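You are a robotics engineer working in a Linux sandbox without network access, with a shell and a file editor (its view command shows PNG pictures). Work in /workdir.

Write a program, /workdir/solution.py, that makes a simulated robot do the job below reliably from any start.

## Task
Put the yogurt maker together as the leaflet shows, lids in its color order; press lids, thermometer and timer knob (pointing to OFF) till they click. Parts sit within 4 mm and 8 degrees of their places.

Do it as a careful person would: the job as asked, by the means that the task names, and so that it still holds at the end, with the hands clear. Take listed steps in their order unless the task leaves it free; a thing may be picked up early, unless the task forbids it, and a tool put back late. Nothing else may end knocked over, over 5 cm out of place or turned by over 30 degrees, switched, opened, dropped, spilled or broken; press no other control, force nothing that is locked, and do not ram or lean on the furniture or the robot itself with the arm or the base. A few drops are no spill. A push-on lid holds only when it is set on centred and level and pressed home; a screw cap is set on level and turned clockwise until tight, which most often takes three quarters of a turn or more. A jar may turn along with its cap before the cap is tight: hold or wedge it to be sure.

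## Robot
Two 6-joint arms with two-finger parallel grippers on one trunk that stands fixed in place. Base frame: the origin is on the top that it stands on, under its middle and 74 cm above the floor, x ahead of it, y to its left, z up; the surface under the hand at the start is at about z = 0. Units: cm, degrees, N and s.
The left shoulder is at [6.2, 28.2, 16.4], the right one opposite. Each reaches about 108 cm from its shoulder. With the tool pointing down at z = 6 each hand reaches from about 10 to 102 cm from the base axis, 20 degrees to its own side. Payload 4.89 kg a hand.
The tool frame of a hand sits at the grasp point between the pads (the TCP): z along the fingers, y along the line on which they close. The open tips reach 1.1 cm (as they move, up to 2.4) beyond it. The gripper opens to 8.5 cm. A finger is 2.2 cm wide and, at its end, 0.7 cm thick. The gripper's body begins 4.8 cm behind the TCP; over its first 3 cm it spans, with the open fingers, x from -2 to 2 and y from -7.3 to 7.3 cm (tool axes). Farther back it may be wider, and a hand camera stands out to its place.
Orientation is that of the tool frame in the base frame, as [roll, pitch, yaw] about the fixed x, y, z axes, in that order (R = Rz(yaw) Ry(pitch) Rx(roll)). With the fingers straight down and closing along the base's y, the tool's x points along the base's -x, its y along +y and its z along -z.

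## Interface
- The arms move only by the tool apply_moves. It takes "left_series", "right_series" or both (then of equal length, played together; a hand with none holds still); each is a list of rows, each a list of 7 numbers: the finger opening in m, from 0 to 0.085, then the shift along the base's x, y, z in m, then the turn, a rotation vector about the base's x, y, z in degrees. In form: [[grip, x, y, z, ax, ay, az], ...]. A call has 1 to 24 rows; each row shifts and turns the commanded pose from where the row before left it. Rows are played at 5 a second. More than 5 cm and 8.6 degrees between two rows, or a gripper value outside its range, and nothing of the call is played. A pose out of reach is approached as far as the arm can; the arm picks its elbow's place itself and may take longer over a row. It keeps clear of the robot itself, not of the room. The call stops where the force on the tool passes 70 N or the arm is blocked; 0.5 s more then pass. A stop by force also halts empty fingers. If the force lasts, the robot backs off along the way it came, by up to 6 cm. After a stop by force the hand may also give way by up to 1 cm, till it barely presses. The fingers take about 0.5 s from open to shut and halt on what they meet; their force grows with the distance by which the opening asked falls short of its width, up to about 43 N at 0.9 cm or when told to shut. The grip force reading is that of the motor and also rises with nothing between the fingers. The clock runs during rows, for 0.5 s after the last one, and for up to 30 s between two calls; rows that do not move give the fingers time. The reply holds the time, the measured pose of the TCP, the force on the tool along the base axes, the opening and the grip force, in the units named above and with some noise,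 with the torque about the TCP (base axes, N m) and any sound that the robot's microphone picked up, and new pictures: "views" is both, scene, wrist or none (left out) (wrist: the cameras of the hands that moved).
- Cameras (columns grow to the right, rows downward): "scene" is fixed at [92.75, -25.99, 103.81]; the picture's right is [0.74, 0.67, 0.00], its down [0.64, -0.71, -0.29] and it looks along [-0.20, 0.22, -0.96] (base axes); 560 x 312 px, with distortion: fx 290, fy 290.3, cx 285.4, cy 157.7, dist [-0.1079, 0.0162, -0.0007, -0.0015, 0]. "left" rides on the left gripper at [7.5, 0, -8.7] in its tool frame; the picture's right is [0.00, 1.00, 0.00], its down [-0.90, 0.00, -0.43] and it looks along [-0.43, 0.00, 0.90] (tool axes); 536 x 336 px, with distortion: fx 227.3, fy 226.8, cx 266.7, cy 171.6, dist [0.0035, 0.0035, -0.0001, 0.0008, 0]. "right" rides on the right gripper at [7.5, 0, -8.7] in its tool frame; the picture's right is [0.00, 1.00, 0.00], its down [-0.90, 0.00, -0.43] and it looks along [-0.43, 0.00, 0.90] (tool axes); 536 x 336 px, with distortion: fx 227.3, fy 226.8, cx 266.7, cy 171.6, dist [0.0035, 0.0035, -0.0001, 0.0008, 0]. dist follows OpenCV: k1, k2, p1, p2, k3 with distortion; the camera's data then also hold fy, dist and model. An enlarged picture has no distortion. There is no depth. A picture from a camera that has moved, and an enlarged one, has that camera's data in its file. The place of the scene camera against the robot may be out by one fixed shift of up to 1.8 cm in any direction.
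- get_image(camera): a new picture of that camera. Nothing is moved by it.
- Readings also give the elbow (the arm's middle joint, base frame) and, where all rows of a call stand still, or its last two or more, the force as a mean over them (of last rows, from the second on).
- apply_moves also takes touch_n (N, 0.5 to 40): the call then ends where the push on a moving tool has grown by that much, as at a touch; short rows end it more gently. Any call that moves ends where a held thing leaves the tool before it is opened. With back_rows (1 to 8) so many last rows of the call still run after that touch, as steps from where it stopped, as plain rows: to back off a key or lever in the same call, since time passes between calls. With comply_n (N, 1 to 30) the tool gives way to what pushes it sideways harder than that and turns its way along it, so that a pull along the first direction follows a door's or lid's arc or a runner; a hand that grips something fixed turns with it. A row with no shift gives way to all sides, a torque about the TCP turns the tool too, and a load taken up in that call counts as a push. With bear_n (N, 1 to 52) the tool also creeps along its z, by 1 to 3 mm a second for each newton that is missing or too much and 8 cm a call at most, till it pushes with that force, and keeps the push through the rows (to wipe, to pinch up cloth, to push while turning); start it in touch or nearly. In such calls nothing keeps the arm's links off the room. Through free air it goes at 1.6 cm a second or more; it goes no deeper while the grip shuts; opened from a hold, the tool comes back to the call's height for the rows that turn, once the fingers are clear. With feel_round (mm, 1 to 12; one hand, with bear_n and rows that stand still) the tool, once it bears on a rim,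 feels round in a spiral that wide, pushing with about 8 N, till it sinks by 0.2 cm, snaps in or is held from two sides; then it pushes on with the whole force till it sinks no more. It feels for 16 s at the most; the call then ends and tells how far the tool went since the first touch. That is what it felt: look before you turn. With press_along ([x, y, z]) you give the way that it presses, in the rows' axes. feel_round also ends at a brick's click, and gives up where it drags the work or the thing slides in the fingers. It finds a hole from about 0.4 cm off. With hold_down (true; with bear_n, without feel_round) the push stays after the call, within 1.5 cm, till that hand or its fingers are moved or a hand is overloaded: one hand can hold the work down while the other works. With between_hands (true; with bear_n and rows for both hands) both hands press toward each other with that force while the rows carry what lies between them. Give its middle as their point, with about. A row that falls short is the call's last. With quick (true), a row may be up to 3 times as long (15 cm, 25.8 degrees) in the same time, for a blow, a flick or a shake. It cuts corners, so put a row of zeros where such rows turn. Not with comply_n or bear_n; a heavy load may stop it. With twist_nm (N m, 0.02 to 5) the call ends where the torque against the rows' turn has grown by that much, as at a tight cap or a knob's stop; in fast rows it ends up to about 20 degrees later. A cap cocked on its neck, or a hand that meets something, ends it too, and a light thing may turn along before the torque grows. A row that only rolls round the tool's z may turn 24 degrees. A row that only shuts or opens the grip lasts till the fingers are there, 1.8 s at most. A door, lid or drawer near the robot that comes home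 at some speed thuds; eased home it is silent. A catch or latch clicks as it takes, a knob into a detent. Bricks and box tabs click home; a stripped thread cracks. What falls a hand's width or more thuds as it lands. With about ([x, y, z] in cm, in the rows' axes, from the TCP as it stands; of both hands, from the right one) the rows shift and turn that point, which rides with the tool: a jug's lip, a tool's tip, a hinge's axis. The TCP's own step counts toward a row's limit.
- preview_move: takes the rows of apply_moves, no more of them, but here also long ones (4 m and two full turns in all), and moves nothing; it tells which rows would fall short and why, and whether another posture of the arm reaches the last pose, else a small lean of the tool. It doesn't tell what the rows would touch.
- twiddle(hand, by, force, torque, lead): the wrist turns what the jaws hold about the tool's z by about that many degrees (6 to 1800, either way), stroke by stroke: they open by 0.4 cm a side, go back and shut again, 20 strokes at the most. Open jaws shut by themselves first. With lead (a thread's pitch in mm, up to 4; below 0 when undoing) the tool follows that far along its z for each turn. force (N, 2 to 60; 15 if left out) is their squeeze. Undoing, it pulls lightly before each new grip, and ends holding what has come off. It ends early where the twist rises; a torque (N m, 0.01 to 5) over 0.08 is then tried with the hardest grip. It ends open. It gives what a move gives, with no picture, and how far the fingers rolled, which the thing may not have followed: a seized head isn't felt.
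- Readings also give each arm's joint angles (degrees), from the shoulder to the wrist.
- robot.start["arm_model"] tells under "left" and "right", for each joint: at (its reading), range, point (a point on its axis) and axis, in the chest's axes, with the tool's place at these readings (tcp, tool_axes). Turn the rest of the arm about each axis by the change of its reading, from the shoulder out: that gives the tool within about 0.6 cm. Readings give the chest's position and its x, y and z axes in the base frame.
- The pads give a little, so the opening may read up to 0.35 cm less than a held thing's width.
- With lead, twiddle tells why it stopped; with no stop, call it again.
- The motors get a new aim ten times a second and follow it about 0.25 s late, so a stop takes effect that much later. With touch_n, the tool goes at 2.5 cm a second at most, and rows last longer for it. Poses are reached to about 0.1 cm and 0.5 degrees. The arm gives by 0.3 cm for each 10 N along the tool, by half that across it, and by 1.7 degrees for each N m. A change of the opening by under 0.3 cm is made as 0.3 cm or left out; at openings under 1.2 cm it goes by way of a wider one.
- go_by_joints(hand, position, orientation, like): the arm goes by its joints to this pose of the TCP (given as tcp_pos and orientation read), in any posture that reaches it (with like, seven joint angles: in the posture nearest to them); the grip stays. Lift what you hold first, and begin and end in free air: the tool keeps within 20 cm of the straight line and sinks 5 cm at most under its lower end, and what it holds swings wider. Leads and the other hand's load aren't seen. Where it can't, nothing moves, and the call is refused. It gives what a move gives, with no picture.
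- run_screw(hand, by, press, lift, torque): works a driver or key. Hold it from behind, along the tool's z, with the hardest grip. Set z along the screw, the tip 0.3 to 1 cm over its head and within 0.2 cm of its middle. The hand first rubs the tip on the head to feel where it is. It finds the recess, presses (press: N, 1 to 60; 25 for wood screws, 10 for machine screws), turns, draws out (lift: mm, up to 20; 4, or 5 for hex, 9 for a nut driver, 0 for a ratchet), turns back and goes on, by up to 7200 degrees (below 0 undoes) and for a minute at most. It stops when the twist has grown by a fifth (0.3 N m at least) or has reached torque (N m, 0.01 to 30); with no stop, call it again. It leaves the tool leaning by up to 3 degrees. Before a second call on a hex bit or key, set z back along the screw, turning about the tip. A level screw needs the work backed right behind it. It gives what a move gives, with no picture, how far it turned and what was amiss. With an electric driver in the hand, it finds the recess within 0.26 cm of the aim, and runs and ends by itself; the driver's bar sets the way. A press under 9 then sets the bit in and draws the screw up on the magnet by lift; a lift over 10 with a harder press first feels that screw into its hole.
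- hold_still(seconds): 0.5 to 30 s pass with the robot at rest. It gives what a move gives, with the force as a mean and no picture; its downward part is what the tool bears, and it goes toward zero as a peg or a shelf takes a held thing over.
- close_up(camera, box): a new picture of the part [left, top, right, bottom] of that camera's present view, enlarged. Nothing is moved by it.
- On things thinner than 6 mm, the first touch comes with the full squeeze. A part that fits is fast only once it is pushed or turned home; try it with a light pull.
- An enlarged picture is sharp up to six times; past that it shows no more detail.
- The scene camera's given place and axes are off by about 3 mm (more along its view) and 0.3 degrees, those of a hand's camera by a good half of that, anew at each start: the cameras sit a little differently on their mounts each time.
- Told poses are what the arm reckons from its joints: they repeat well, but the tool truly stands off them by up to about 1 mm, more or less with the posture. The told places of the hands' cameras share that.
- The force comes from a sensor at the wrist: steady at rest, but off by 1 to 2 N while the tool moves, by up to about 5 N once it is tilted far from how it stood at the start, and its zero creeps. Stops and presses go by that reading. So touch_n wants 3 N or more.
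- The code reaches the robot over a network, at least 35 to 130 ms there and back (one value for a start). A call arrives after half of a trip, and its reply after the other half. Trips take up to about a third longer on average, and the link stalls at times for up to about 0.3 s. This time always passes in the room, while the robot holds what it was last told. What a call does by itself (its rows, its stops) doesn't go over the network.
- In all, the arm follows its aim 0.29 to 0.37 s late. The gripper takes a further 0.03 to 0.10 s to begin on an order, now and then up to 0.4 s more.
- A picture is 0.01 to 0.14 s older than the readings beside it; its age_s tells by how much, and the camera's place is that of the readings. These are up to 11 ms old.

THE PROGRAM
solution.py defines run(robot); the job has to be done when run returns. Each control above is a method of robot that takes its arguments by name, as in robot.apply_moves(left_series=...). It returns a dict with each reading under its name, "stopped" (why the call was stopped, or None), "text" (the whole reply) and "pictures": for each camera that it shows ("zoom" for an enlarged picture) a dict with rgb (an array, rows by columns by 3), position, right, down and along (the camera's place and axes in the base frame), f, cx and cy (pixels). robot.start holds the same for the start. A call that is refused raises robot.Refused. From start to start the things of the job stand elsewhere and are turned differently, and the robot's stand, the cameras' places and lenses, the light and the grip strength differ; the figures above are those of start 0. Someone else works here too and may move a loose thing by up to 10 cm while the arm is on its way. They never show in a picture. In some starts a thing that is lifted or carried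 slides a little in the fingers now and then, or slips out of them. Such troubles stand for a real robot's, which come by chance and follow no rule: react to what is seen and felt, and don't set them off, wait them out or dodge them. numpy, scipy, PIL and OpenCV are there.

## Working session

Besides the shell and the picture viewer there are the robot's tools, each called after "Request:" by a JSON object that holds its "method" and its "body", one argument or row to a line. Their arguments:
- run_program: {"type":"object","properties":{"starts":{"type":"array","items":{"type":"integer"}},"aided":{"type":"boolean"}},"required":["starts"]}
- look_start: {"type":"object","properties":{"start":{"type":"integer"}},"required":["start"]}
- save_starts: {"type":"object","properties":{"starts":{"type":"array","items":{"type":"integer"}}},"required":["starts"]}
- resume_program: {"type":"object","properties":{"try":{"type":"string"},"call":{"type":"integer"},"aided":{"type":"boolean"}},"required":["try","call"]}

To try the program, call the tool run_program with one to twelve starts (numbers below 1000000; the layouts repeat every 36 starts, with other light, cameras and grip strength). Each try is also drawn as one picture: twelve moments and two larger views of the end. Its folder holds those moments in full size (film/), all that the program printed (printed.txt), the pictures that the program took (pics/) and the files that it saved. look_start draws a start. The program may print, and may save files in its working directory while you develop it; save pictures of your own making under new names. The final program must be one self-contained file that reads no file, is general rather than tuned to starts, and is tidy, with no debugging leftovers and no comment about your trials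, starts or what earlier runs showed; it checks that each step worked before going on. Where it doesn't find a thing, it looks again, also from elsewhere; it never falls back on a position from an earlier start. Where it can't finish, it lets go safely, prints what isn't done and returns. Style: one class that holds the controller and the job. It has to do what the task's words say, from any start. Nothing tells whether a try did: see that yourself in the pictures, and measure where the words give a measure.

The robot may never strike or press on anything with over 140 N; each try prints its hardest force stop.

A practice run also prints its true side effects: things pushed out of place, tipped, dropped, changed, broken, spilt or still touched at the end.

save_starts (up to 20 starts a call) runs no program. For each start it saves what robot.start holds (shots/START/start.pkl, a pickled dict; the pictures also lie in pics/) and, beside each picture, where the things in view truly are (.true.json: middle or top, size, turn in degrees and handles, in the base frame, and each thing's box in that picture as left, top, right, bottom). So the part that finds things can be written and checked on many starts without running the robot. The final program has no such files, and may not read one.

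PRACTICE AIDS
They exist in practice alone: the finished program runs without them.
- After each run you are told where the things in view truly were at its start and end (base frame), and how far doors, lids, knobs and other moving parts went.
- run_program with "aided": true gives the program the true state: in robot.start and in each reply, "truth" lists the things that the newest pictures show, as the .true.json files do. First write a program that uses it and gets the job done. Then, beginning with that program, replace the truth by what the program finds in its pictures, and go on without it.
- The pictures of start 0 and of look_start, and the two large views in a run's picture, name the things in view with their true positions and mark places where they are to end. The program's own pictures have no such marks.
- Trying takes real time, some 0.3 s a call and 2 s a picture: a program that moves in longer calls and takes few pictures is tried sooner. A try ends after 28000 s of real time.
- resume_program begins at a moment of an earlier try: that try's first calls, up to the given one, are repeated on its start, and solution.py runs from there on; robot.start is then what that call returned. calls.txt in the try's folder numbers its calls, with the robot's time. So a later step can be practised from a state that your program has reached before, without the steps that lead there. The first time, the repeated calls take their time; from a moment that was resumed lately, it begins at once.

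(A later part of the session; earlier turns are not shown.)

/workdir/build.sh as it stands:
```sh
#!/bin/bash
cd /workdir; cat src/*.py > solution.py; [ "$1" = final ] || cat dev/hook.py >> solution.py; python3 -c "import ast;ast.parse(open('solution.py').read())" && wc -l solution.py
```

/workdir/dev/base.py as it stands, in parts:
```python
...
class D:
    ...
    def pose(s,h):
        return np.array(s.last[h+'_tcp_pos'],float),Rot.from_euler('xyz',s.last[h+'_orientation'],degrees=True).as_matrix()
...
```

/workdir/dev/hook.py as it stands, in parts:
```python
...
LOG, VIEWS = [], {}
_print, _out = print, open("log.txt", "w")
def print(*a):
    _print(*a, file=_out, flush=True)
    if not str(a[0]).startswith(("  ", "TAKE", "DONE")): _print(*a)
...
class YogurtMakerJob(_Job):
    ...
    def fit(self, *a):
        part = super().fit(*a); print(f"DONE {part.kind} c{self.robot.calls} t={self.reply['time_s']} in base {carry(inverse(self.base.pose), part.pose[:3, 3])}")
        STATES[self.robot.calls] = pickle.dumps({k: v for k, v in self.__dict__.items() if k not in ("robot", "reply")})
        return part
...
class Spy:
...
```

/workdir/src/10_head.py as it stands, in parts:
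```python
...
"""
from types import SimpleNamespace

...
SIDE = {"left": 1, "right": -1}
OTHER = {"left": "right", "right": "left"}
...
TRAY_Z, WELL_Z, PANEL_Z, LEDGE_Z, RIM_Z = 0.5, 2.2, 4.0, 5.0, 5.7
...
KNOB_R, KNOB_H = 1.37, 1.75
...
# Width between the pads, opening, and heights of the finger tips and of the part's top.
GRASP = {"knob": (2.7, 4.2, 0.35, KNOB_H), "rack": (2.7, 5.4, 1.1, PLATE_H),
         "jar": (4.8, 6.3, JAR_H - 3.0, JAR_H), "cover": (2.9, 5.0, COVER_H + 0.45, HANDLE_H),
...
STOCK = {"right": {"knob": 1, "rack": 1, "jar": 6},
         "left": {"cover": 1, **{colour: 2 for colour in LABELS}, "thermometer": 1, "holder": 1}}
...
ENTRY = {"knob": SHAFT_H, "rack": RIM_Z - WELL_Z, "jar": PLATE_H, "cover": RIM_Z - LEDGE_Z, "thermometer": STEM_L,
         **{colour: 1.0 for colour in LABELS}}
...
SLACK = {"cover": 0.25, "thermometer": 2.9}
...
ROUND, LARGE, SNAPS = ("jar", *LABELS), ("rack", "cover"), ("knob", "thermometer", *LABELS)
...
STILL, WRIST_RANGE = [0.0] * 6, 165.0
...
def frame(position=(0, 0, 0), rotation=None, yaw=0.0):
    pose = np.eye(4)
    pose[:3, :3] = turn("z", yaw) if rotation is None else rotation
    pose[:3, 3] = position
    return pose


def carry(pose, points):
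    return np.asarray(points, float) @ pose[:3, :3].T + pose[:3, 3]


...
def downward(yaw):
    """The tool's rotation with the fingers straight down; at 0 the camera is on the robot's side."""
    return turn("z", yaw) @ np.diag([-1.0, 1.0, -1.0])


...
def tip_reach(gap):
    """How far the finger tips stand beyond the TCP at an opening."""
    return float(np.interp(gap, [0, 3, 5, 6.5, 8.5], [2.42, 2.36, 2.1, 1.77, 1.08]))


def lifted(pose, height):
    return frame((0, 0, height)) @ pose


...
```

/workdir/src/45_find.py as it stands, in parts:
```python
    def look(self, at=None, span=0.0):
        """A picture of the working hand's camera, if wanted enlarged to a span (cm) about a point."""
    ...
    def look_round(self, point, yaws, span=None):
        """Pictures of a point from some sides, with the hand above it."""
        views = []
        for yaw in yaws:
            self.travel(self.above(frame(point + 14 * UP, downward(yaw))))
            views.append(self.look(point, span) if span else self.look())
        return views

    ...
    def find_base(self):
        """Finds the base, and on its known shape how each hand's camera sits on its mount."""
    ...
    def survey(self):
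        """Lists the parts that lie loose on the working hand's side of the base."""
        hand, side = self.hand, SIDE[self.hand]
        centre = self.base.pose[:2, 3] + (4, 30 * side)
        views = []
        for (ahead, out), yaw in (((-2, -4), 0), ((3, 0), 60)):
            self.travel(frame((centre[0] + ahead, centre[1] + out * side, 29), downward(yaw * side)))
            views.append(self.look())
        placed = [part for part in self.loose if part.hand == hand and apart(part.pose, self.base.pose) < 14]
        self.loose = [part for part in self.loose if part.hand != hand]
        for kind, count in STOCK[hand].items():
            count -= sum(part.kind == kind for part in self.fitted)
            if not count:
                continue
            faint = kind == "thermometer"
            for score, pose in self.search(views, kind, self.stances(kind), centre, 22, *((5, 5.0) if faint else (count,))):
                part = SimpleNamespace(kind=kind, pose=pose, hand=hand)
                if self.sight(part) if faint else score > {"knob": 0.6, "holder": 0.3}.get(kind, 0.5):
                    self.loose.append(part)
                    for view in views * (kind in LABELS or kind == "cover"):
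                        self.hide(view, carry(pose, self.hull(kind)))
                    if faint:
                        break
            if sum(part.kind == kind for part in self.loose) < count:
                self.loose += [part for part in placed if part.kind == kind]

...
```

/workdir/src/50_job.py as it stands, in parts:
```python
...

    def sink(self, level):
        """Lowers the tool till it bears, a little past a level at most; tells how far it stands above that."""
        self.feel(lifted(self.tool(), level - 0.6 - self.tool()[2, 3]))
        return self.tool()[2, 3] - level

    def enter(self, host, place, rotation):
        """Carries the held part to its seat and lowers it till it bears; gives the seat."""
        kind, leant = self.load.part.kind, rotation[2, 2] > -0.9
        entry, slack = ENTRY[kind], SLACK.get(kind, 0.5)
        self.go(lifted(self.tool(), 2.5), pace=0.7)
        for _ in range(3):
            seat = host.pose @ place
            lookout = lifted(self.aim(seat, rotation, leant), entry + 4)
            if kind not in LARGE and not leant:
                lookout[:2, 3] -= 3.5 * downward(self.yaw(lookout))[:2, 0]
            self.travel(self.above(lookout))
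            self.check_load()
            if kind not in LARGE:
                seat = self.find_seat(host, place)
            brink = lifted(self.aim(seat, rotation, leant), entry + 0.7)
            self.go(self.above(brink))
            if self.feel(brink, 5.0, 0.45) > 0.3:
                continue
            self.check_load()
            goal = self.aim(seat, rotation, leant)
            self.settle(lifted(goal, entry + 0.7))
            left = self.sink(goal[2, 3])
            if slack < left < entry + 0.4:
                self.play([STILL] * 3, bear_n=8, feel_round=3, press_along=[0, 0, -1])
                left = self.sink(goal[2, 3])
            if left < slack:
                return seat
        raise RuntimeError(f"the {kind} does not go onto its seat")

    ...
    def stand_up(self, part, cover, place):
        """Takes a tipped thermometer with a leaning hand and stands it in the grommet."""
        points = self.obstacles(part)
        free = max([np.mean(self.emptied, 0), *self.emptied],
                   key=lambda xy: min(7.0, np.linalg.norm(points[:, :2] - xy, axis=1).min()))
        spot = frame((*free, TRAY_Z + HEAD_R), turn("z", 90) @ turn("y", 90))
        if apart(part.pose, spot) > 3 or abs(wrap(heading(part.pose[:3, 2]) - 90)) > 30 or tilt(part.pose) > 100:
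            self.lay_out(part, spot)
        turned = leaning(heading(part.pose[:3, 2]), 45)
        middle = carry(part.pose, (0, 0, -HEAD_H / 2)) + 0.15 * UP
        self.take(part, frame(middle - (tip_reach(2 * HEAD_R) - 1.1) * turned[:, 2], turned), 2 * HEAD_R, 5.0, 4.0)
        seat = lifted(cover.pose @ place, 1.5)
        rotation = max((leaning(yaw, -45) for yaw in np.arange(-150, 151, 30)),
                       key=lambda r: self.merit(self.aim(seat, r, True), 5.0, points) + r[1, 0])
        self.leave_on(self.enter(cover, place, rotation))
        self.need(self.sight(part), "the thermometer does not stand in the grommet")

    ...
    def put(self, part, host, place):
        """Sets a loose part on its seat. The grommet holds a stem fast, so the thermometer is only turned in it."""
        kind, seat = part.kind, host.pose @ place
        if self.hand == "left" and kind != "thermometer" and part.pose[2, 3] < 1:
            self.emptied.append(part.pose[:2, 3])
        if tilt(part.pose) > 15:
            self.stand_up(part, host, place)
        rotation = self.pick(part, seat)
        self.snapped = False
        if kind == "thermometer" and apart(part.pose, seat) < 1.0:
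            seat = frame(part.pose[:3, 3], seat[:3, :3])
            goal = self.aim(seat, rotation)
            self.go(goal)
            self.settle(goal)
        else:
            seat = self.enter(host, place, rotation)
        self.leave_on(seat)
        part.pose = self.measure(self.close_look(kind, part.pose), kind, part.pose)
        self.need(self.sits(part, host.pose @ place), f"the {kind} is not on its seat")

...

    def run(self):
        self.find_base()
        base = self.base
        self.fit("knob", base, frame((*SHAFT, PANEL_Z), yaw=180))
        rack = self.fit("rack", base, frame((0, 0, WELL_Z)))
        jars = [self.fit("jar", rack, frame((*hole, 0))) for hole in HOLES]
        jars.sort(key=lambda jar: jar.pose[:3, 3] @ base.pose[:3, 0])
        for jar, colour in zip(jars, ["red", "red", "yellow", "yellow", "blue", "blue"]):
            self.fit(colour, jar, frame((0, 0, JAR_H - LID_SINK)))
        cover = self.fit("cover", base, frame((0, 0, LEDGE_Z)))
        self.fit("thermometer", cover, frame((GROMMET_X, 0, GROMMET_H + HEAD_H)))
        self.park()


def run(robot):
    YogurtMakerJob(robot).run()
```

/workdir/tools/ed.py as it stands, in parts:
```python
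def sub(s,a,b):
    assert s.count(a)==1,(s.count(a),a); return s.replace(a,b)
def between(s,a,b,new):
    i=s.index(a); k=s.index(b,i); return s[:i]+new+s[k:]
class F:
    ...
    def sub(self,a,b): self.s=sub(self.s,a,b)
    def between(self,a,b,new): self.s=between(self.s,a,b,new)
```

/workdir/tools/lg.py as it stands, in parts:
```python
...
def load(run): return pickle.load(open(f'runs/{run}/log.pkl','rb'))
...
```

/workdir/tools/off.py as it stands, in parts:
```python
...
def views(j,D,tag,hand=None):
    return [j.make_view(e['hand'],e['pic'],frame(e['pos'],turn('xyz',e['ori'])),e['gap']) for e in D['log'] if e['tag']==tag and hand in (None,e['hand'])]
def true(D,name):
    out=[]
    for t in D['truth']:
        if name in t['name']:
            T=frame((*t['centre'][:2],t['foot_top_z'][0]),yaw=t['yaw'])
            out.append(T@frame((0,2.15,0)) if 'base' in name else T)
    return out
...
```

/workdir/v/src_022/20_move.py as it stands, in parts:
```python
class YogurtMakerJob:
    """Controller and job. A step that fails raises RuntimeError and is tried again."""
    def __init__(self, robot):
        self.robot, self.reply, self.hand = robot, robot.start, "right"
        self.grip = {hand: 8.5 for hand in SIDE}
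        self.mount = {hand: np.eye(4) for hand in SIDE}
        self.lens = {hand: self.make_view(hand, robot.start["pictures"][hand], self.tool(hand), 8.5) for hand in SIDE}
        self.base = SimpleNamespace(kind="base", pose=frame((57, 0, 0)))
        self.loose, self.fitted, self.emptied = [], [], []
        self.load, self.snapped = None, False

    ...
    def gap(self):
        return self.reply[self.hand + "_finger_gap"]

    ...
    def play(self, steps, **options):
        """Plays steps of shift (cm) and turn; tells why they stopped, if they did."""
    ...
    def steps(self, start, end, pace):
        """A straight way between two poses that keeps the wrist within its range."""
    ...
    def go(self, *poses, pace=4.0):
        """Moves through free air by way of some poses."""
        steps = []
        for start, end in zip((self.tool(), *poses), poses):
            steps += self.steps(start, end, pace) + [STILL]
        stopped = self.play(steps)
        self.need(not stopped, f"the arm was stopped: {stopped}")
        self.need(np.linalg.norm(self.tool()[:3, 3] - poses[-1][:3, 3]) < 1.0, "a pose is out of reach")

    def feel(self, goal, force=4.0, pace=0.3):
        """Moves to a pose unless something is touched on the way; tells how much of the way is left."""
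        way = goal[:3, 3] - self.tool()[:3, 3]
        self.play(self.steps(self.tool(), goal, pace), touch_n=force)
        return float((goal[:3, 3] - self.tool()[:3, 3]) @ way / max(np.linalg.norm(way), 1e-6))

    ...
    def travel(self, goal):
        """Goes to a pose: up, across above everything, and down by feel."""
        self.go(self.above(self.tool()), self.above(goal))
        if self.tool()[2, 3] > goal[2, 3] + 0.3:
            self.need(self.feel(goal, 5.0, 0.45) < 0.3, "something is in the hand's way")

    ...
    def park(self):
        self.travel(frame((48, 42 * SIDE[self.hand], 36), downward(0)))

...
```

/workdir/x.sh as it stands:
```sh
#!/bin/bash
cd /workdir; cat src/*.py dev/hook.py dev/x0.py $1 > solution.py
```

```bash
cd /workdir && cat tools/ed.py dev/x0.py dev/x2.py tools/lg.py tools/off.py; ls runs | tail -15; ls shots | wc -l; grep -n "slip\|Trying\|TAKE jar\|HEARD c" runs/022_start12/log.txt | head -30; sed -n '140,152p;218,232p' runs/022_start12/calls.txt | cut -c1-220
```

```text
def sub(s,a,b):
    assert s.count(a)==1,(s.count(a),a); return s.replace(a,b)
def between(s,a,b,new):
    i=s.index(a); k=s.index(b,i); return s[:i]+new+s[k:]
class F:
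    def __init__(self,p): self.p=p
    def __enter__(self): self.s=open(self.p).read(); return self
    def __exit__(self,t,*a):
        if t is None: open(self.p,'w').write(self.s)
    def sub(self,a,b): self.s=sub(self.s,a,b)
    def between(self,a,b,new): self.s=between(self.s,a,b,new)


def bare(robot, hand, grip):
    j = YogurtMakerJob.__new__(YogurtMakerJob)
    j.robot, j.reply, j.hand = Spy(robot), robot.start, hand
    j.grip = {"left": 8.5, "right": 8.5}; j.grip[hand] = grip
    j.mount = {h: np.eye(4) for h in SIDE}; j.loose, j.fitted = [], []
    j.lens = {hand: j.make_view(hand, robot.get_image(camera=hand)["pictures"][hand], j.tool(), 8.5)}
    return j
def brief(j, tag=""):
    r, h = j.reply, j.hand
    extra = [l for l in r["text"].split("\n") if not l.startswith(("left_", "right_", "chest", "time_s", "right joints", "left joints", "stops so far"))]
    print(tag, r["time_s"], r[h + "_tcp_pos"], r[h + "_orientation"], "F", r[h + "_wrist_force"], "T", r[h + "_ft_torque"], "gap", r[h + "_finger_gap"], extra)

def run(robot):
    j = YogurtMakerJob(Spy(robot))
    try:
        j.find_base(); j.use("left"); j.survey()
        for p in j.loose:
            if p.kind == "thermometer": _print("THERMO", carry(p.pose, (0, 0, -2.5)), f"tilt {tilt(p.pose):.0f}", LOG[-1]["true"] and LOG[-1]["true"]["centre"])
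        _print([p.kind for p in j.loose])
    except Exception:
        import traceback; print("CRASH", traceback.format_exc()[-700:])
    finally:
        pickle.dump(LOG, open("log.pkl", "wb"))
exec(open('tools/off.py').read())
def load(run): return pickle.load(open(f'runs/{run}/log.pkl','rb'))
def vw(j,d):
    v=j.make_view(d['hand'],d['picture'],d['tool'],d['gap']); v.pose=d['pose']; v.free=np.unpackbits(d['free'])[:v.free.size].reshape(v.free.shape); return v
def sheet(run,sel,out='v/a.png',cols=3,scale=0.6,S=2):
    j=J(); ims=[]
    for e in load(run) if isinstance(run,str) else sum((load(r) for r in run),[]):
        if sel(e):
            v=vw(j,e['views'][-1]); im=draw(j,v,e['kind'],e['pose'],S=S); cv2.putText(im,f"#{e['index']} {e['what']} {e['kind']} {e['match']:.2f}",(5,28),0,0.9,(0,255,255),2); ims.append(im)
    mont(ims,out,cols,scale); print(len(ims))
if __name__=='__main__' and len(sys.argv)>2:
    idx=[int(a) for a in sys.argv[2:]]; sheet(sys.argv[1],lambda e:e['index'] in idx)
import sys,pickle,time,glob; sys.path.insert(0,'tools')
from mont import mont
src=open('src/10_head.py').read()+"class J:\n    def __init__(self): self.mount={'left':np.eye(4),'right':np.eye(4)}\n"+open('src/30_shapes.py').read()+open('src/40_sight.py').read()+open('src/45_find.py').read()
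exec(src)
np.set_printoptions(precision=2,suppress=True,linewidth=200)
STARTS=[0,1,2,9,11,12,14,19,21,26,30,35]
def data(s): return pickle.load(open(glob.glob(f'runs/007_start{s}/data.pkl')[0],'rb'))
def views(j,D,tag,hand=None):
    return [j.make_view(e['hand'],e['pic'],frame(e['pos'],turn('xyz',e['ori'])),e['gap']) for e in D['log'] if e['tag']==tag and hand in (None,e['hand'])]
def true(D,name):
    out=[]
    for t in D['truth']:
        if name in t['name']:
            T=frame((*t['centre'][:2],t['foot_top_z'][0]),yaw=t['yaw'])
            out.append(T@frame((0,2.15,0)) if 'base' in name else T)
    return out
def err(a,b): return np.array([*(a[:3,3]-b[:3,3]),wrap(heading(a[:3,0])-heading(b[:3,0]))])
def draw(j,v,kind,pose,S=2,im=None,reach=0.12):
    if im is None:
        im=cv2.resize((v.rgb[:,:,::-1]*(0.6+0.4*v.free[...,None])).astype(np.uint8),None,fx=S,fy=S,interpolation=cv2.INTER_CUBIC)
    t=j.trace(v,kind,pose,reach); q=j.project(v,carry(pose,t.points))
    for p,tr,o,se in zip(q,t.trust,t.offset,t.seen):
        if se: cv2.circle(im,tuple(int(round(c)) for c in (p+.5)*S-.5),1,(0,255,0) if tr>.5 and abs(o)<max(1,.06*t.scale) else (255,0,255),-1)
    return im
def crop(j,v,pose,im,S=2,w=200):
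    c=(j.project(v,pose[:3,3])*S).astype(int); im=cv2.copyMakeBorder(im,w,w,w,w,0); c=np.clip(c,0,[im.shape[1]-2*w,im.shape[0]-2*w]); return im[c[1]:c[1]+2*w,c[0]:c[0]+2*w]
020_start9
021_start0
021_start2
021_start3
021_start35
022_start1
022_start12
022_start15
022_start17
022_start2
022_start24
022_start35
022_start9
023_start17
024_start12
39
58:TAKE jar c87 t=142.8 yaw -40 lean 0 room 1.37
75:TAKE jar c111 t=175.2 yaw -40 lean 0 room 1.40
90:TAKE jar c136 t=207.1 yaw -40 lean 0 room 1.38
95:Trying again: the jar slipped out of the fingers
110:TAKE jar c161 t=240.6 yaw -40 lean 0 room 1.42
125:TAKE jar c190 t=278.9 yaw -40 lean 0 room 1.39
142:TAKE jar c216 t=314.1 yaw 0 lean 0 room 3.66
147:Trying again: the jar slipped out of the fingers
160:TAKE jar c240 t=346.3 yaw 0 lean 0 room 9.00
175:Trying again: no jar is in sight
177:Trying again: no jar is in sight
179:Trying again: no jar is in sight
181:Trying again: no jar is in sight
183:Trying again: no jar is in sight
185:Trying again: no jar is in sight
187:Trying again: no jar is in sight
140 212.2 s apply_moves
141 213.3 s apply_moves
142 214.3 s apply_moves
143 215.4 s apply_moves
144 216.4 s apply_moves
145 219.7 s apply_moves
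146 221.1 s apply_moves
147 221.1 s close_up
148 222.8 s apply_moves
149 224.5 s apply_moves
150 226.0 s apply_moves
151 227.2 s apply_moves
152 229.5 s apply_moves
218 318.2 s apply_moves
219 318.2 s close_up
220 319.3 s apply_moves
221 320.3 s apply_moves
222 321.4 s apply_moves
223 322.4 s apply_moves
224 325.8 s apply_moves
225 327.3 s apply_moves
226 327.3 s close_up
227 329.0 s apply_moves
228 330.2 s apply_moves
229 331.6 s apply_moves
230 332.8 s apply_moves
231 334.3 s apply_moves
232 334.4 s close_up
```

```bash
cd /workdir && cat > tools/spread.py <<'E'
import json,glob,numpy as np,collections
D=collections.defaultdict(list)
for d in sorted(glob.glob('shots/*')):
    T={}
    for f in glob.glob(d+'/pics/*.true.json'):
        j=json.load(open(f)); j=j if isinstance(j,list) else j.get('things',j)
        for t in j: T[t['name'],tuple(np.round(t['centre']))]=t
    b=[t for t in T.values() if 'maker base' in t['name']][0]
    a=np.radians(b['yaw']); c=np.array(b['centre'][:2])+2.15*np.array([-np.sin(a),np.cos(a)])
    D['BASE'].append(c)
    for t in T.values():
        n=''.join(ch for ch in t['name'] if not ch.isdigit())
        if 'tray' in n: n+=str(t['centre'][1]>c[1]); sz=t['size']
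        D[n].append(np.array(t['centre'][:2])-c)
for n,v in D.items():
    if len(v)>8: v=np.array(v); print(n,len(v),v.min(0).round(1),v.max(0).round(1))
print(sz)
E
python3 tools/spread.py
```

```text
BASE 39 [ 46.5 -12. ] [65.5 11. ]
yogurt maker base 39 [-2.1 -2.1] [2.1 2.1]
jar rack 39 [-12.9 -32.2] [ -4.3 -24.1]
yogurt jar 234 [ -1.4 -39.6] [ 17.1 -16.1]
clear cover 39 [-12.9  25.7] [-3.3 31.4]
red jar lid 78 [ 0.  24.7] [17.4 38.4]
yellow jar lid 78 [ 0.  16.7] [17.4 38.4]
blue jar lid 78 [ 0.  16.7] [17.4 30.4]
dial thermometer 39 [ 2.  39.5] [17.8 45.3]Traceback (most recent call last):
  File "/workdir/tools/spread.py", line 17, in <module>
    print(sz)
          ^^
NameError: name 'sz' is not defined
```

```bash
cd /workdir && sed -n '140,176p' runs/022_start12/log.txt | cut -c1-190; ls runs/022_start12 runs/022_start12/pics | tail -32 | tr '\n' ' '; ls dev
```

```text
  #61 c216 sight jar at [ 66.69 -47.85   0.5 ] yaw 0.0 tilt 0.0 m0.87 s1.00 err [-0.01  0.05  0.  ] yaw -92.0 truetilt 0
  #61 c216 sight jar at [ 66.7  -47.85   0.48] yaw 0.0 tilt 0.0 m0.86 s1.00 err [-0.    0.05 -0.02] yaw -92.0 truetilt 0
TAKE jar c216 t=314.1 yaw 0 lean 0 room 3.66
  #62 c219 take jar at [ 66.73 -47.87   0.5 ] yaw 0.0 tilt 0.0 m0.92 s1.00 err [0.03 0.03 0.  ] yaw -92.0 truetilt 0
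  #63 c226 take jar at [ 66.64 -47.84   0.5 ] yaw 0.0 tilt 0.0 m0.80 s0.81 err [-0.06  0.06  0.  ] yaw -93.0 truetilt 0
  gap 4.8 held [0.12 0.07 6.01]
STOP c228 330.2 stopped in row 5 (right hand): the held thing left the tool; the commanded pose is now the measured one
Trying again: the jar slipped out of the fingers
  #64 c232 search-sight jar at [ 68.33 -46.82  10.97] yaw 0.0 tilt 0.0 m-0.03 s0.00 err [-6.27  0.78 10.47] yaw -92.0 truetilt 0
  #64 c232 sight jar at [ 68.12 -47.18  10.97] yaw 0.0 tilt 0.0 m0.22 s1.00 err [-6.48  0.42 10.47] yaw -92.0 truetilt 0
  #64 c232 sight jar at [ 68.   -47.2   10.78] yaw 0.0 tilt 0.0 m0.21 s1.00 err [-6.6   0.4  10.28] yaw -92.0 truetilt 0
NOT SIGHTED jar c232
  #66 c236 search-survey jar at [ 74.59 -47.55   0.5 ] yaw 0.0 tilt 0.0 m0.91 s0.00 err [-0.01  0.05  0.  ] yaw -92.0 truetilt 0
  #66 c236 search-survey jar at [ 73.09 -22.55   0.5 ] yaw 0.0 tilt 0.0 m0.26 s0.00 err [ 5.09 -3.55 -1.7 ] yaw -93.0 truetilt 0
  #67 c238 search-check_base base at [ 63.71 -11.92   0.  ] yaw 93.0 tilt 0.0 m0.47 s0.00 err [-0.04  0.09 -0.05] yaw 0.0 truetilt 0
  #67 c238 check_base base at [ 63.71 -11.89   0.  ] yaw 93.0 tilt 0.0 m0.78 s0.84 err [-0.04  0.12 -0.05] yaw -0.0 truetilt 0
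  #67 c238 check_base base at [ 63.71 -11.89   0.  ] yaw 93.0 tilt 0.0 m0.78 s0.84 err [-0.04  0.12 -0.05] yaw -0.0 truetilt 0
  #68 c240 search-sight jar at [ 74.59 -47.55   0.5 ] yaw 0.0 tilt 0.0 m0.97 s0.00 err [-0.01  0.05  0.  ] yaw -92.0 truetilt 0
  #68 c240 sight jar at [ 74.6  -47.54   0.5 ] yaw 0.0 tilt 0.0 m0.88 s1.00 err [-0.    0.06  0.  ] yaw -92.0 truetilt 0
  #68 c240 sight jar at [ 74.6  -47.54   0.5 ] yaw 0.0 tilt 0.0 m0.88 s1.00 err [-0.    0.06 -0.  ] yaw -92.0 truetilt 0
TAKE jar c240 t=346.3 yaw 0 lean 0 room 9.00
  #69 c243 take jar at [ 74.6  -47.52   0.5 ] yaw 0.0 tilt 0.0 m0.94 s1.00 err [-0.    0.08  0.  ] yaw -92.0 truetilt 0
  #70 c251 take jar at [ 74.55 -47.49   0.5 ] yaw 0.0 tilt 0.0 m0.79 s0.82 err [-0.05  0.01  0.  ] yaw -92.0 truetilt 0
  gap 4.8 held [0.02 0.1  5.98]
  #71 c254 check_load jar at [62.02 -7.06 11.06] yaw -39.2 tilt 0.2 m0.87 s0.82 err [-0.07  0.03 -0.04] yaw -92.2 truetilt 0
  #71 c254 check_load jar at [62.04 -7.07 11.  ] yaw -39.2 tilt 0.2 m0.85 s0.82 err [-0.04  0.02 -0.1 ] yaw -92.2 truetilt 0
  #71 c254 check_load jar at [62.   -7.05 10.79] yaw -39.2 tilt 6.2 m0.83 s0.90 err [ 0.19 -0.18 -0.33] yaw -92.2 truetilt 0
  load [ 0.03 -0.1  -0.  ] [ 0. -0. -0.] gap 4.8
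  #72 c255 find_seat rack at [ 63.72 -11.95   2.19] yaw 93.2 tilt 0.0 m0.91 s0.57 err [ 0.02  0.05 -0.01] yaw 0.2 truetilt 0
  #73 c258 check_load jar at [59.54 -4.99  5.09] yaw -39.6 tilt 0.2 m0.82 s0.82 err [-0.05  0.1  -0.01] yaw -92.6 truetilt 0
  load [-0.02  0.02  0.  ] [-0.  0. -0.] gap 4.8
  c262 sink left 0.01 F [-0.3, 0.4, -0.1] T [-0.04, -0.06, 0.01]
  #74 c265 put jar at [59.4  -4.89  2.2 ] yaw 93.2 tilt 0.0 m0.79 s1.00 err [ 0.    0.11 -0.  ] yaw 40.2 truetilt 0
DONE jar c265 t=379.9 in base [7.22 3.94 2.2 ]
  #76 c269 search-survey jar at [ 73.09 -22.52   0.5 ] yaw 0.0 tilt 0.0 m0.25 s0.00 err [ 5.09 -3.52 -1.7 ] yaw -93.0 truetilt 0
Trying again: no jar is in sight
  #78 c275 search-survey jar at [ 73.21 -22.52   0.5 ] yaw 0.0 tilt 0.0 m0.23 s0.00 err [ 5.21 -3.52 -1.7 ] yaw -93.0 truetilt 0
296_zoom.json 296_zoom.png 304_zoom.json 304_zoom.png 306_right.json 306_right.png 308_right.json 308_right.png 312_right.json 312_right.png 314_right.json 314_right.png 319_right.json 319_right.png 321_right.json 321_right.png 325_right.json 325_right.png 327_right.json 327_right.png 331_right.json 331_right.png 333_right.json 333_right.png 338_right.json 338_right.png 340_right.json 340_right.png 344_right.json 344_right.png 346_right.json 346_right.png base.py
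hook.py
s1.py
s2.py
s3.py
x0.py
x1.py
x2.py
x3.py
x4.py
```

```bash
cd /workdir && cat > /tmp/e.py <<'E'
exec(open('tools/ed.py').read())
with F('src/10_head.py') as f:
    f.sub('"knob": (2.7, 4.2, 0.35, KNOB_H)', '"knob": (2.7, 4.2, 0.55, KNOB_H)')
    f.sub('''        self.loose, self.fitted, self.emptied = [], [], []
''','''        self.loose, self.fitted, self.emptied = [], [], {hand: [] for hand in SIDE}
        self.vantages = {hand: cycle(((-6, 0), (2, 30), (-12, -30))) for hand in SIDE}
''')
    f.sub('from types import', 'from itertools import cycle\nfrom types import')
with F('src/20_move.py') as f:
    f.sub('''        for start, end in zip((self.tool(), *poses), poses):
            steps += self.steps(start, end, pace) + [STILL]
        stopped = self.play(steps)
''','''        for start, end in zip((self.tool(), *poses), poses):
            steps += self.steps(start, end, pace) + [STILL] * 2
        stopped = self.play(steps[:-1])
''')
with F('src/45_find.py') as f:
    f.between('        views = []\n        for (ahead, out), yaw', '        placed =', '''        views, (ahead, swing) = [], next(self.vantages[hand])
        for yaw in (-90, 90):
            self.travel(frame((centre[0] + ahead, centre[1] - side, 32), downward(yaw + swing)))
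            views.append(self.look())
''')
    f.sub('''score > {"knob": 0.6, "holder": 0.3}.get(kind, 0.5)''', '''score > (0.5 if kind in ROUND else 0.3)''')
with F('src/50_job.py') as f:
    f.between('    def sink(self, level):', '    def enter', '''    def sink(self, level, floor=TRAY_Z):
        """Lowers the tool till it bears, but hardly past a level and with its tips off a floor; gives its height over the level."""
        tool = self.tool()
        tips = carry(tool, [(x, 0, tip_reach(self.gap())) for x in (-1.1, 1.1)])[:, 2].min()
        self.feel(lifted(tool, max(level - 0.6 - tool[2, 3], floor + 0.12 - tips)))
        return self.tool()[2, 3] - level

''')
    f.sub('''        entry, slack = ENTRY[kind], SLACK.get(kind, 0.5)
''','''        entry, slack, floor = ENTRY[kind], SLACK.get(kind, 0.5), PANEL_Z if kind == "knob" else WELL_Z
''')
    f.s=f.s.replace('left = self.sink(goal[2, 3])','left = self.sink(goal[2, 3], floor)')
    f.s=f.s.replace('self.emptied','self.emptied[self.hand]')
    f.sub('if self.hand == "left" and kind != "thermometer" and part.pose[2, 3] < 1:', 'if kind != "thermometer" and part.pose[2, 3] < 1:')
    f.between('    def run(self):', '        self.find_base()', '    def assemble(self):\n')
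    f.sub('''        self.park()


def run''','''
    def run(self):
        try:
            self.assemble()
        except (RuntimeError, self.robot.Refused) as trouble:
            wanted = [kind for stock in STOCK.values() for kind, count in stock.items() for _ in range(count)]
            for kind in ["holder"] + [part.kind for part in self.fitted]:
                wanted.remove(kind)
            print(f"Not finished: {trouble}. Not fitted: {', '.join(wanted)}.")
        for self.hand in (self.hand, OTHER[self.hand]):
            try:
                self.travel(frame((55, 28 * SIDE[self.hand], 36), downward(0)))
            except (RuntimeError, self.robot.Refused) as trouble:
                print(f"The {self.hand} hand stays where it is: {trouble}.")


def run''')
with F('dev/hook.py') as f:
    f.sub('''def sink(self, level):
        left = super().sink(level)''','''def sink(self, *a):
        left = super().sink(*a)''')
    f.sub('''if k not in ("robot", "reply")''','''if k not in ("robot", "reply", "vantages")''')
E
python3 /tmp/e.py && cat >> dev/x0.py <<'E'
def restored(robot, state):
    j = YogurtMakerJob.__new__(YogurtMakerJob)
    j.__dict__.update(pickle.loads(state)); j.robot, j.reply = Spy(robot), robot.start
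    j.vantages = {hand: cycle(((-6, 0), (2, 30), (-12, -30))) for hand in SIDE}
    if not isinstance(j.emptied, dict): j.emptied = {"left": [], "right": []}
    return j
E
cat > tools/state.py <<'E'
import sys,pickle,zlib,base64
s=pickle.load(open(f'runs/{sys.argv[1]}/states.pkl','rb'))
if len(sys.argv)<3: print(list(s)); sys.exit()
d=pickle.loads(s[int(sys.argv[2])])
import numpy as np
for v in d['lens'].values():
    v.rgb=None; v.picture=None; v.truth=None
print("import zlib,base64\nSTATE=zlib.decompress(base64.b64decode(%r))"%base64.b64encode(zlib.compress(pickle.dumps(d))).decode())
E
python3 tools/state.py 022_start12 265 > dev/st.py; wc -c dev/st.py
cat > dev/x5.py <<'E'
def run(robot):
    j = restored(robot, STATE); V = {}
    try:
        keep = lambda vs: [dict(hand=v.hand, picture=v.picture, tool=v.tool, gap=v.gap, free=np.packbits(v.free), pose=v.pose, truth=v.truth) for v in vs]
        for k in range(3):
            j.survey(); V["survey%d" % k] = LOG[-1]["views"]
        V["round"] = keep(j.look_round(np.array([68.6, -53.1, 2.9]), (-110, 0, 110), 18))
        _print([t for t in V["round"][-1]["truth"] if "jar" in t["name"] and t["tilt"] > 20])
    except Exception:
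        import traceback; print("CRASH", traceback.format_exc()[-700:])
    finally:
        pickle.dump(V, open("data.pkl", "wb"))
E
./x.sh "dev/st.py dev/x5.py"
```

```text
6867 dev/st.pyTraceback (most recent call last):
  File "/tmp/e.py", line 4, in <module>
        f.sub('''        self.loose, self.fitted, self.emptied = [], [], []
        ~~~~~^^^^^^^^^^^^^^^^^^^^^^^^^^^^^^^^^^^^^^^^^^^^^^^^^^^^^^^^^^^^^^
    ''','''        self.loose, self.fitted, self.emptied = [], [], {hand: [] for hand in SIDE}
    ^^^^^^^^^^^^^^^^^^^^^^^^^^^^^^^^^^^^^^^^^^^^^^^^^^^^^^^^^^^^^^^^^^^^^^^^^^^^^^^^^^^^^^^^^^
            self.vantages = {hand: cycle(((-6, 0), (2, 30), (-12, -30))) for hand in SIDE}
            ^^^^^^^^^^^^^^^^^^^^^^^^^^^^^^^^^^^^^^^^^^^^^^^^^^^^^^^^^^^^^^^^^^^^^^^^^^^^^^
    ''')
    ^^^^
  File "<string>", line 10, in sub
  File "<string>", line 2, in sub
AssertionError: (0, '        self.loose, self.fitted, self.emptied = [], [], []\n')
```

Request:
{"method": "resume_program", "body": {
  "try": "022_start12",
  "call": 265,
  "aided": true
}}

```text
start 12: the program crashed; ended at 379 s after 0 calls; force stops 1, the hardest at 70 N; side effects: none; picture: runs/025_start12/film.png
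truly, at the start (base frame, cm): yogurt maker base middle [65.9, -11.9, 2.9], turned 93.0 degrees; jar rack middle [53.9, -40.7, 2.8], turned 93.0 degrees; yogurt jar middle [74.6, -47.6, 3.9], turned 93.0 degrees; yogurt jar middle [66.7, -47.9, 3.9], turned 93.0 degrees; yogurt jar middle [74.3, -39.7, 3.9], turned 93.0 degrees; yogurt jar middle [66.4, -40.0, 3.9], turned 93.0 degrees; yogurt jar middle [73.9, -31.8, 3.9], turned 93.0 degrees; yogurt jar middle [66.0, -32.2, 3.9], turned 93.0 degrees; clear cover middle [54.3, 17.8, 4.4], turned 88.0 degrees; red jar lid middle [67.1, 16.5, 1.1], turned 88.0 degrees; red jar lid middle [75.1, 24.3, 1.1], turned 88.0 degrees; yellow jar lid middle [74.7, 8.3, 1.1], turned 88.0 degrees; yellow jar lid middle [67.3, 24.5, 1.1], turned 88.0 degrees; blue jar lid middle [74.9, 16.3, 1.1], turned 88.0 degrees; blue jar lid middle [66.9, 8.5, 1.1], turned 88.0 degrees; dial thermometer middle [74.9, 30.9, 2.2], turned 154.0 degrees
truly, at the end (base frame, cm): yogurt maker base middle [65.9, -11.9, 2.9], turned 93.0 degrees; jar rack middle [63.7, -12.0, 4.5], turned 93.0 degrees; yogurt jar middle [74.6, -47.6, 3.9], turned 92.0 degrees; yogurt jar middle [66.7, -47.9, 3.9], turned 92.0 degrees; yogurt jar middle [74.3, -39.7, 3.9], turned 92.0 degrees; yogurt jar middle [63.1, -11.5, 7.8], turned 143.0 degrees; yogurt jar middle [68.0, -19.0, 5.6], turned 93.0 degrees; yogurt jar middle [60.2, -19.4, 5.6], turned 178.0 degrees; clear cover middle [54.3, 17.8, 4.4], turned 88.0 degrees; red jar lid middle [67.1, 16.5, 1.1], turned 88.0 degrees; red jar lid middle [75.1, 24.3, 1.1], turned 88.0 degrees; yellow jar lid middle [74.7, 8.3, 1.1], turned 88.0 degrees; yellow jar lid middle [67.3, 24.5, 1.1], turned 88.0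 degrees; blue jar lid middle [74.9, 16.3, 1.1], turned 88.0 degrees; blue jar lid middle [66.9, 8.5, 1.1], turned 88.0 degrees; dial thermometer middle [74.9, 30.9, 2.2], turned 154.0 degrees
Traceback (most recent call last):
  File "solution.py", line 1207, in run
    j = restored(robot, STATE); V = {}
        ^^^^^^^^
NameError: name 'restored' is not defined
```

```bash
cd /workdir && ls runs/022_start12 | grep -v pics; tail -5 runs/022_start12/printed.txt | cut -c1-400; grep -n "__init__" src/*.py; git status 2>/dev/null | head -2; diff -rq src v/src_022
```

```text
calls.txt
film
film.png
log.pkl
log.txt
printed.txt
solution.py
states.pkl
    part = super().fit(*a); print(f"DONE {part.kind} c{self.robot.calls} t={self.reply['time_s']} in base {carry(inverse(self.base.pose), part.pose[:3, 3])}")
  File "solution.py", line 1078, in fit
    raise RuntimeError("gave up on the " + kind)
RuntimeError: gave up on the jar

src/20_move.py:6:    def __init__(self, robot):
```

View /workdir/runs/022_start12/pics/306_right.png

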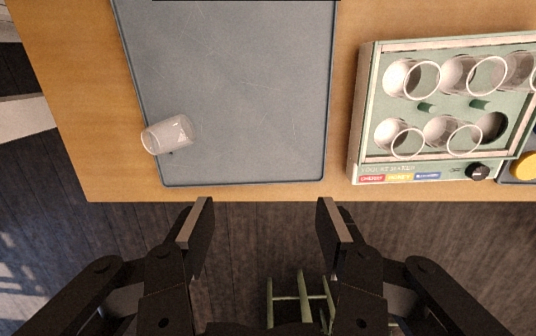

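```bash
cd /workdir && python3 - <<'E'
s=open('/tmp/e.py').read()
s=s.replace('''    f.sub(\'\'\'        self.loose, self.fitted, self.emptied = [], [], []''','''    f.sub('from types import', 'from itertools import cycle\\nfrom types import')
with F('src/20_move.py') as f:
    f.sub(\'\'\'        self.loose, self.fitted, self.emptied = [], [], []''')
s=s.replace('''\'\'\')
    f.sub('from types import', 'from itertools import cycle\\nfrom types import')
with F('src/20_move.py') as f:
    f.sub(\'\'\'        for start''','''\'\'\')
    f.sub(\'\'\'        for start''')
open('/tmp/e.py','w').write(s)
E
python3 /tmp/e.py && cat >> dev/x0.py <<'E'
def restored(robot, state):
    j = YogurtMakerJob.__new__(YogurtMakerJob)
    j.__dict__.update(pickle.loads(state)); j.robot, j.reply = Spy(robot), robot.start
    j.vantages = {hand: cycle(((-6, 0), (2, 30), (-12, -30))) for hand in SIDE}
    if not isinstance(j.emptied, dict): j.emptied = {"left": [], "right": []}
    return j
def keep(vs): return [dict(hand=v.hand, picture=v.picture, tool=v.tool, gap=v.gap, free=np.packbits(v.free), pose=v.pose, truth=v.truth) for v in vs]
E
diff -r src v/src_022 | grep -c '^[<>]'; ./build.sh; head -c 600 runs/021_start0/printed.txt
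```

```text
55
1207 solution.py
SLID knob c38 [-0.27 -0.08  0.16] [ 0.   -0.    0.68] gap 2.68
Trying again: a pose is out of reach
Trying again: a pose is out of reach
Trying again: a pose is out of reach
Trying again: a pose is out of reach
SLID thermometer c545 [ 0.32  0.12 -0.3 ] [ 0. -0.  0.] gap 3.36
```

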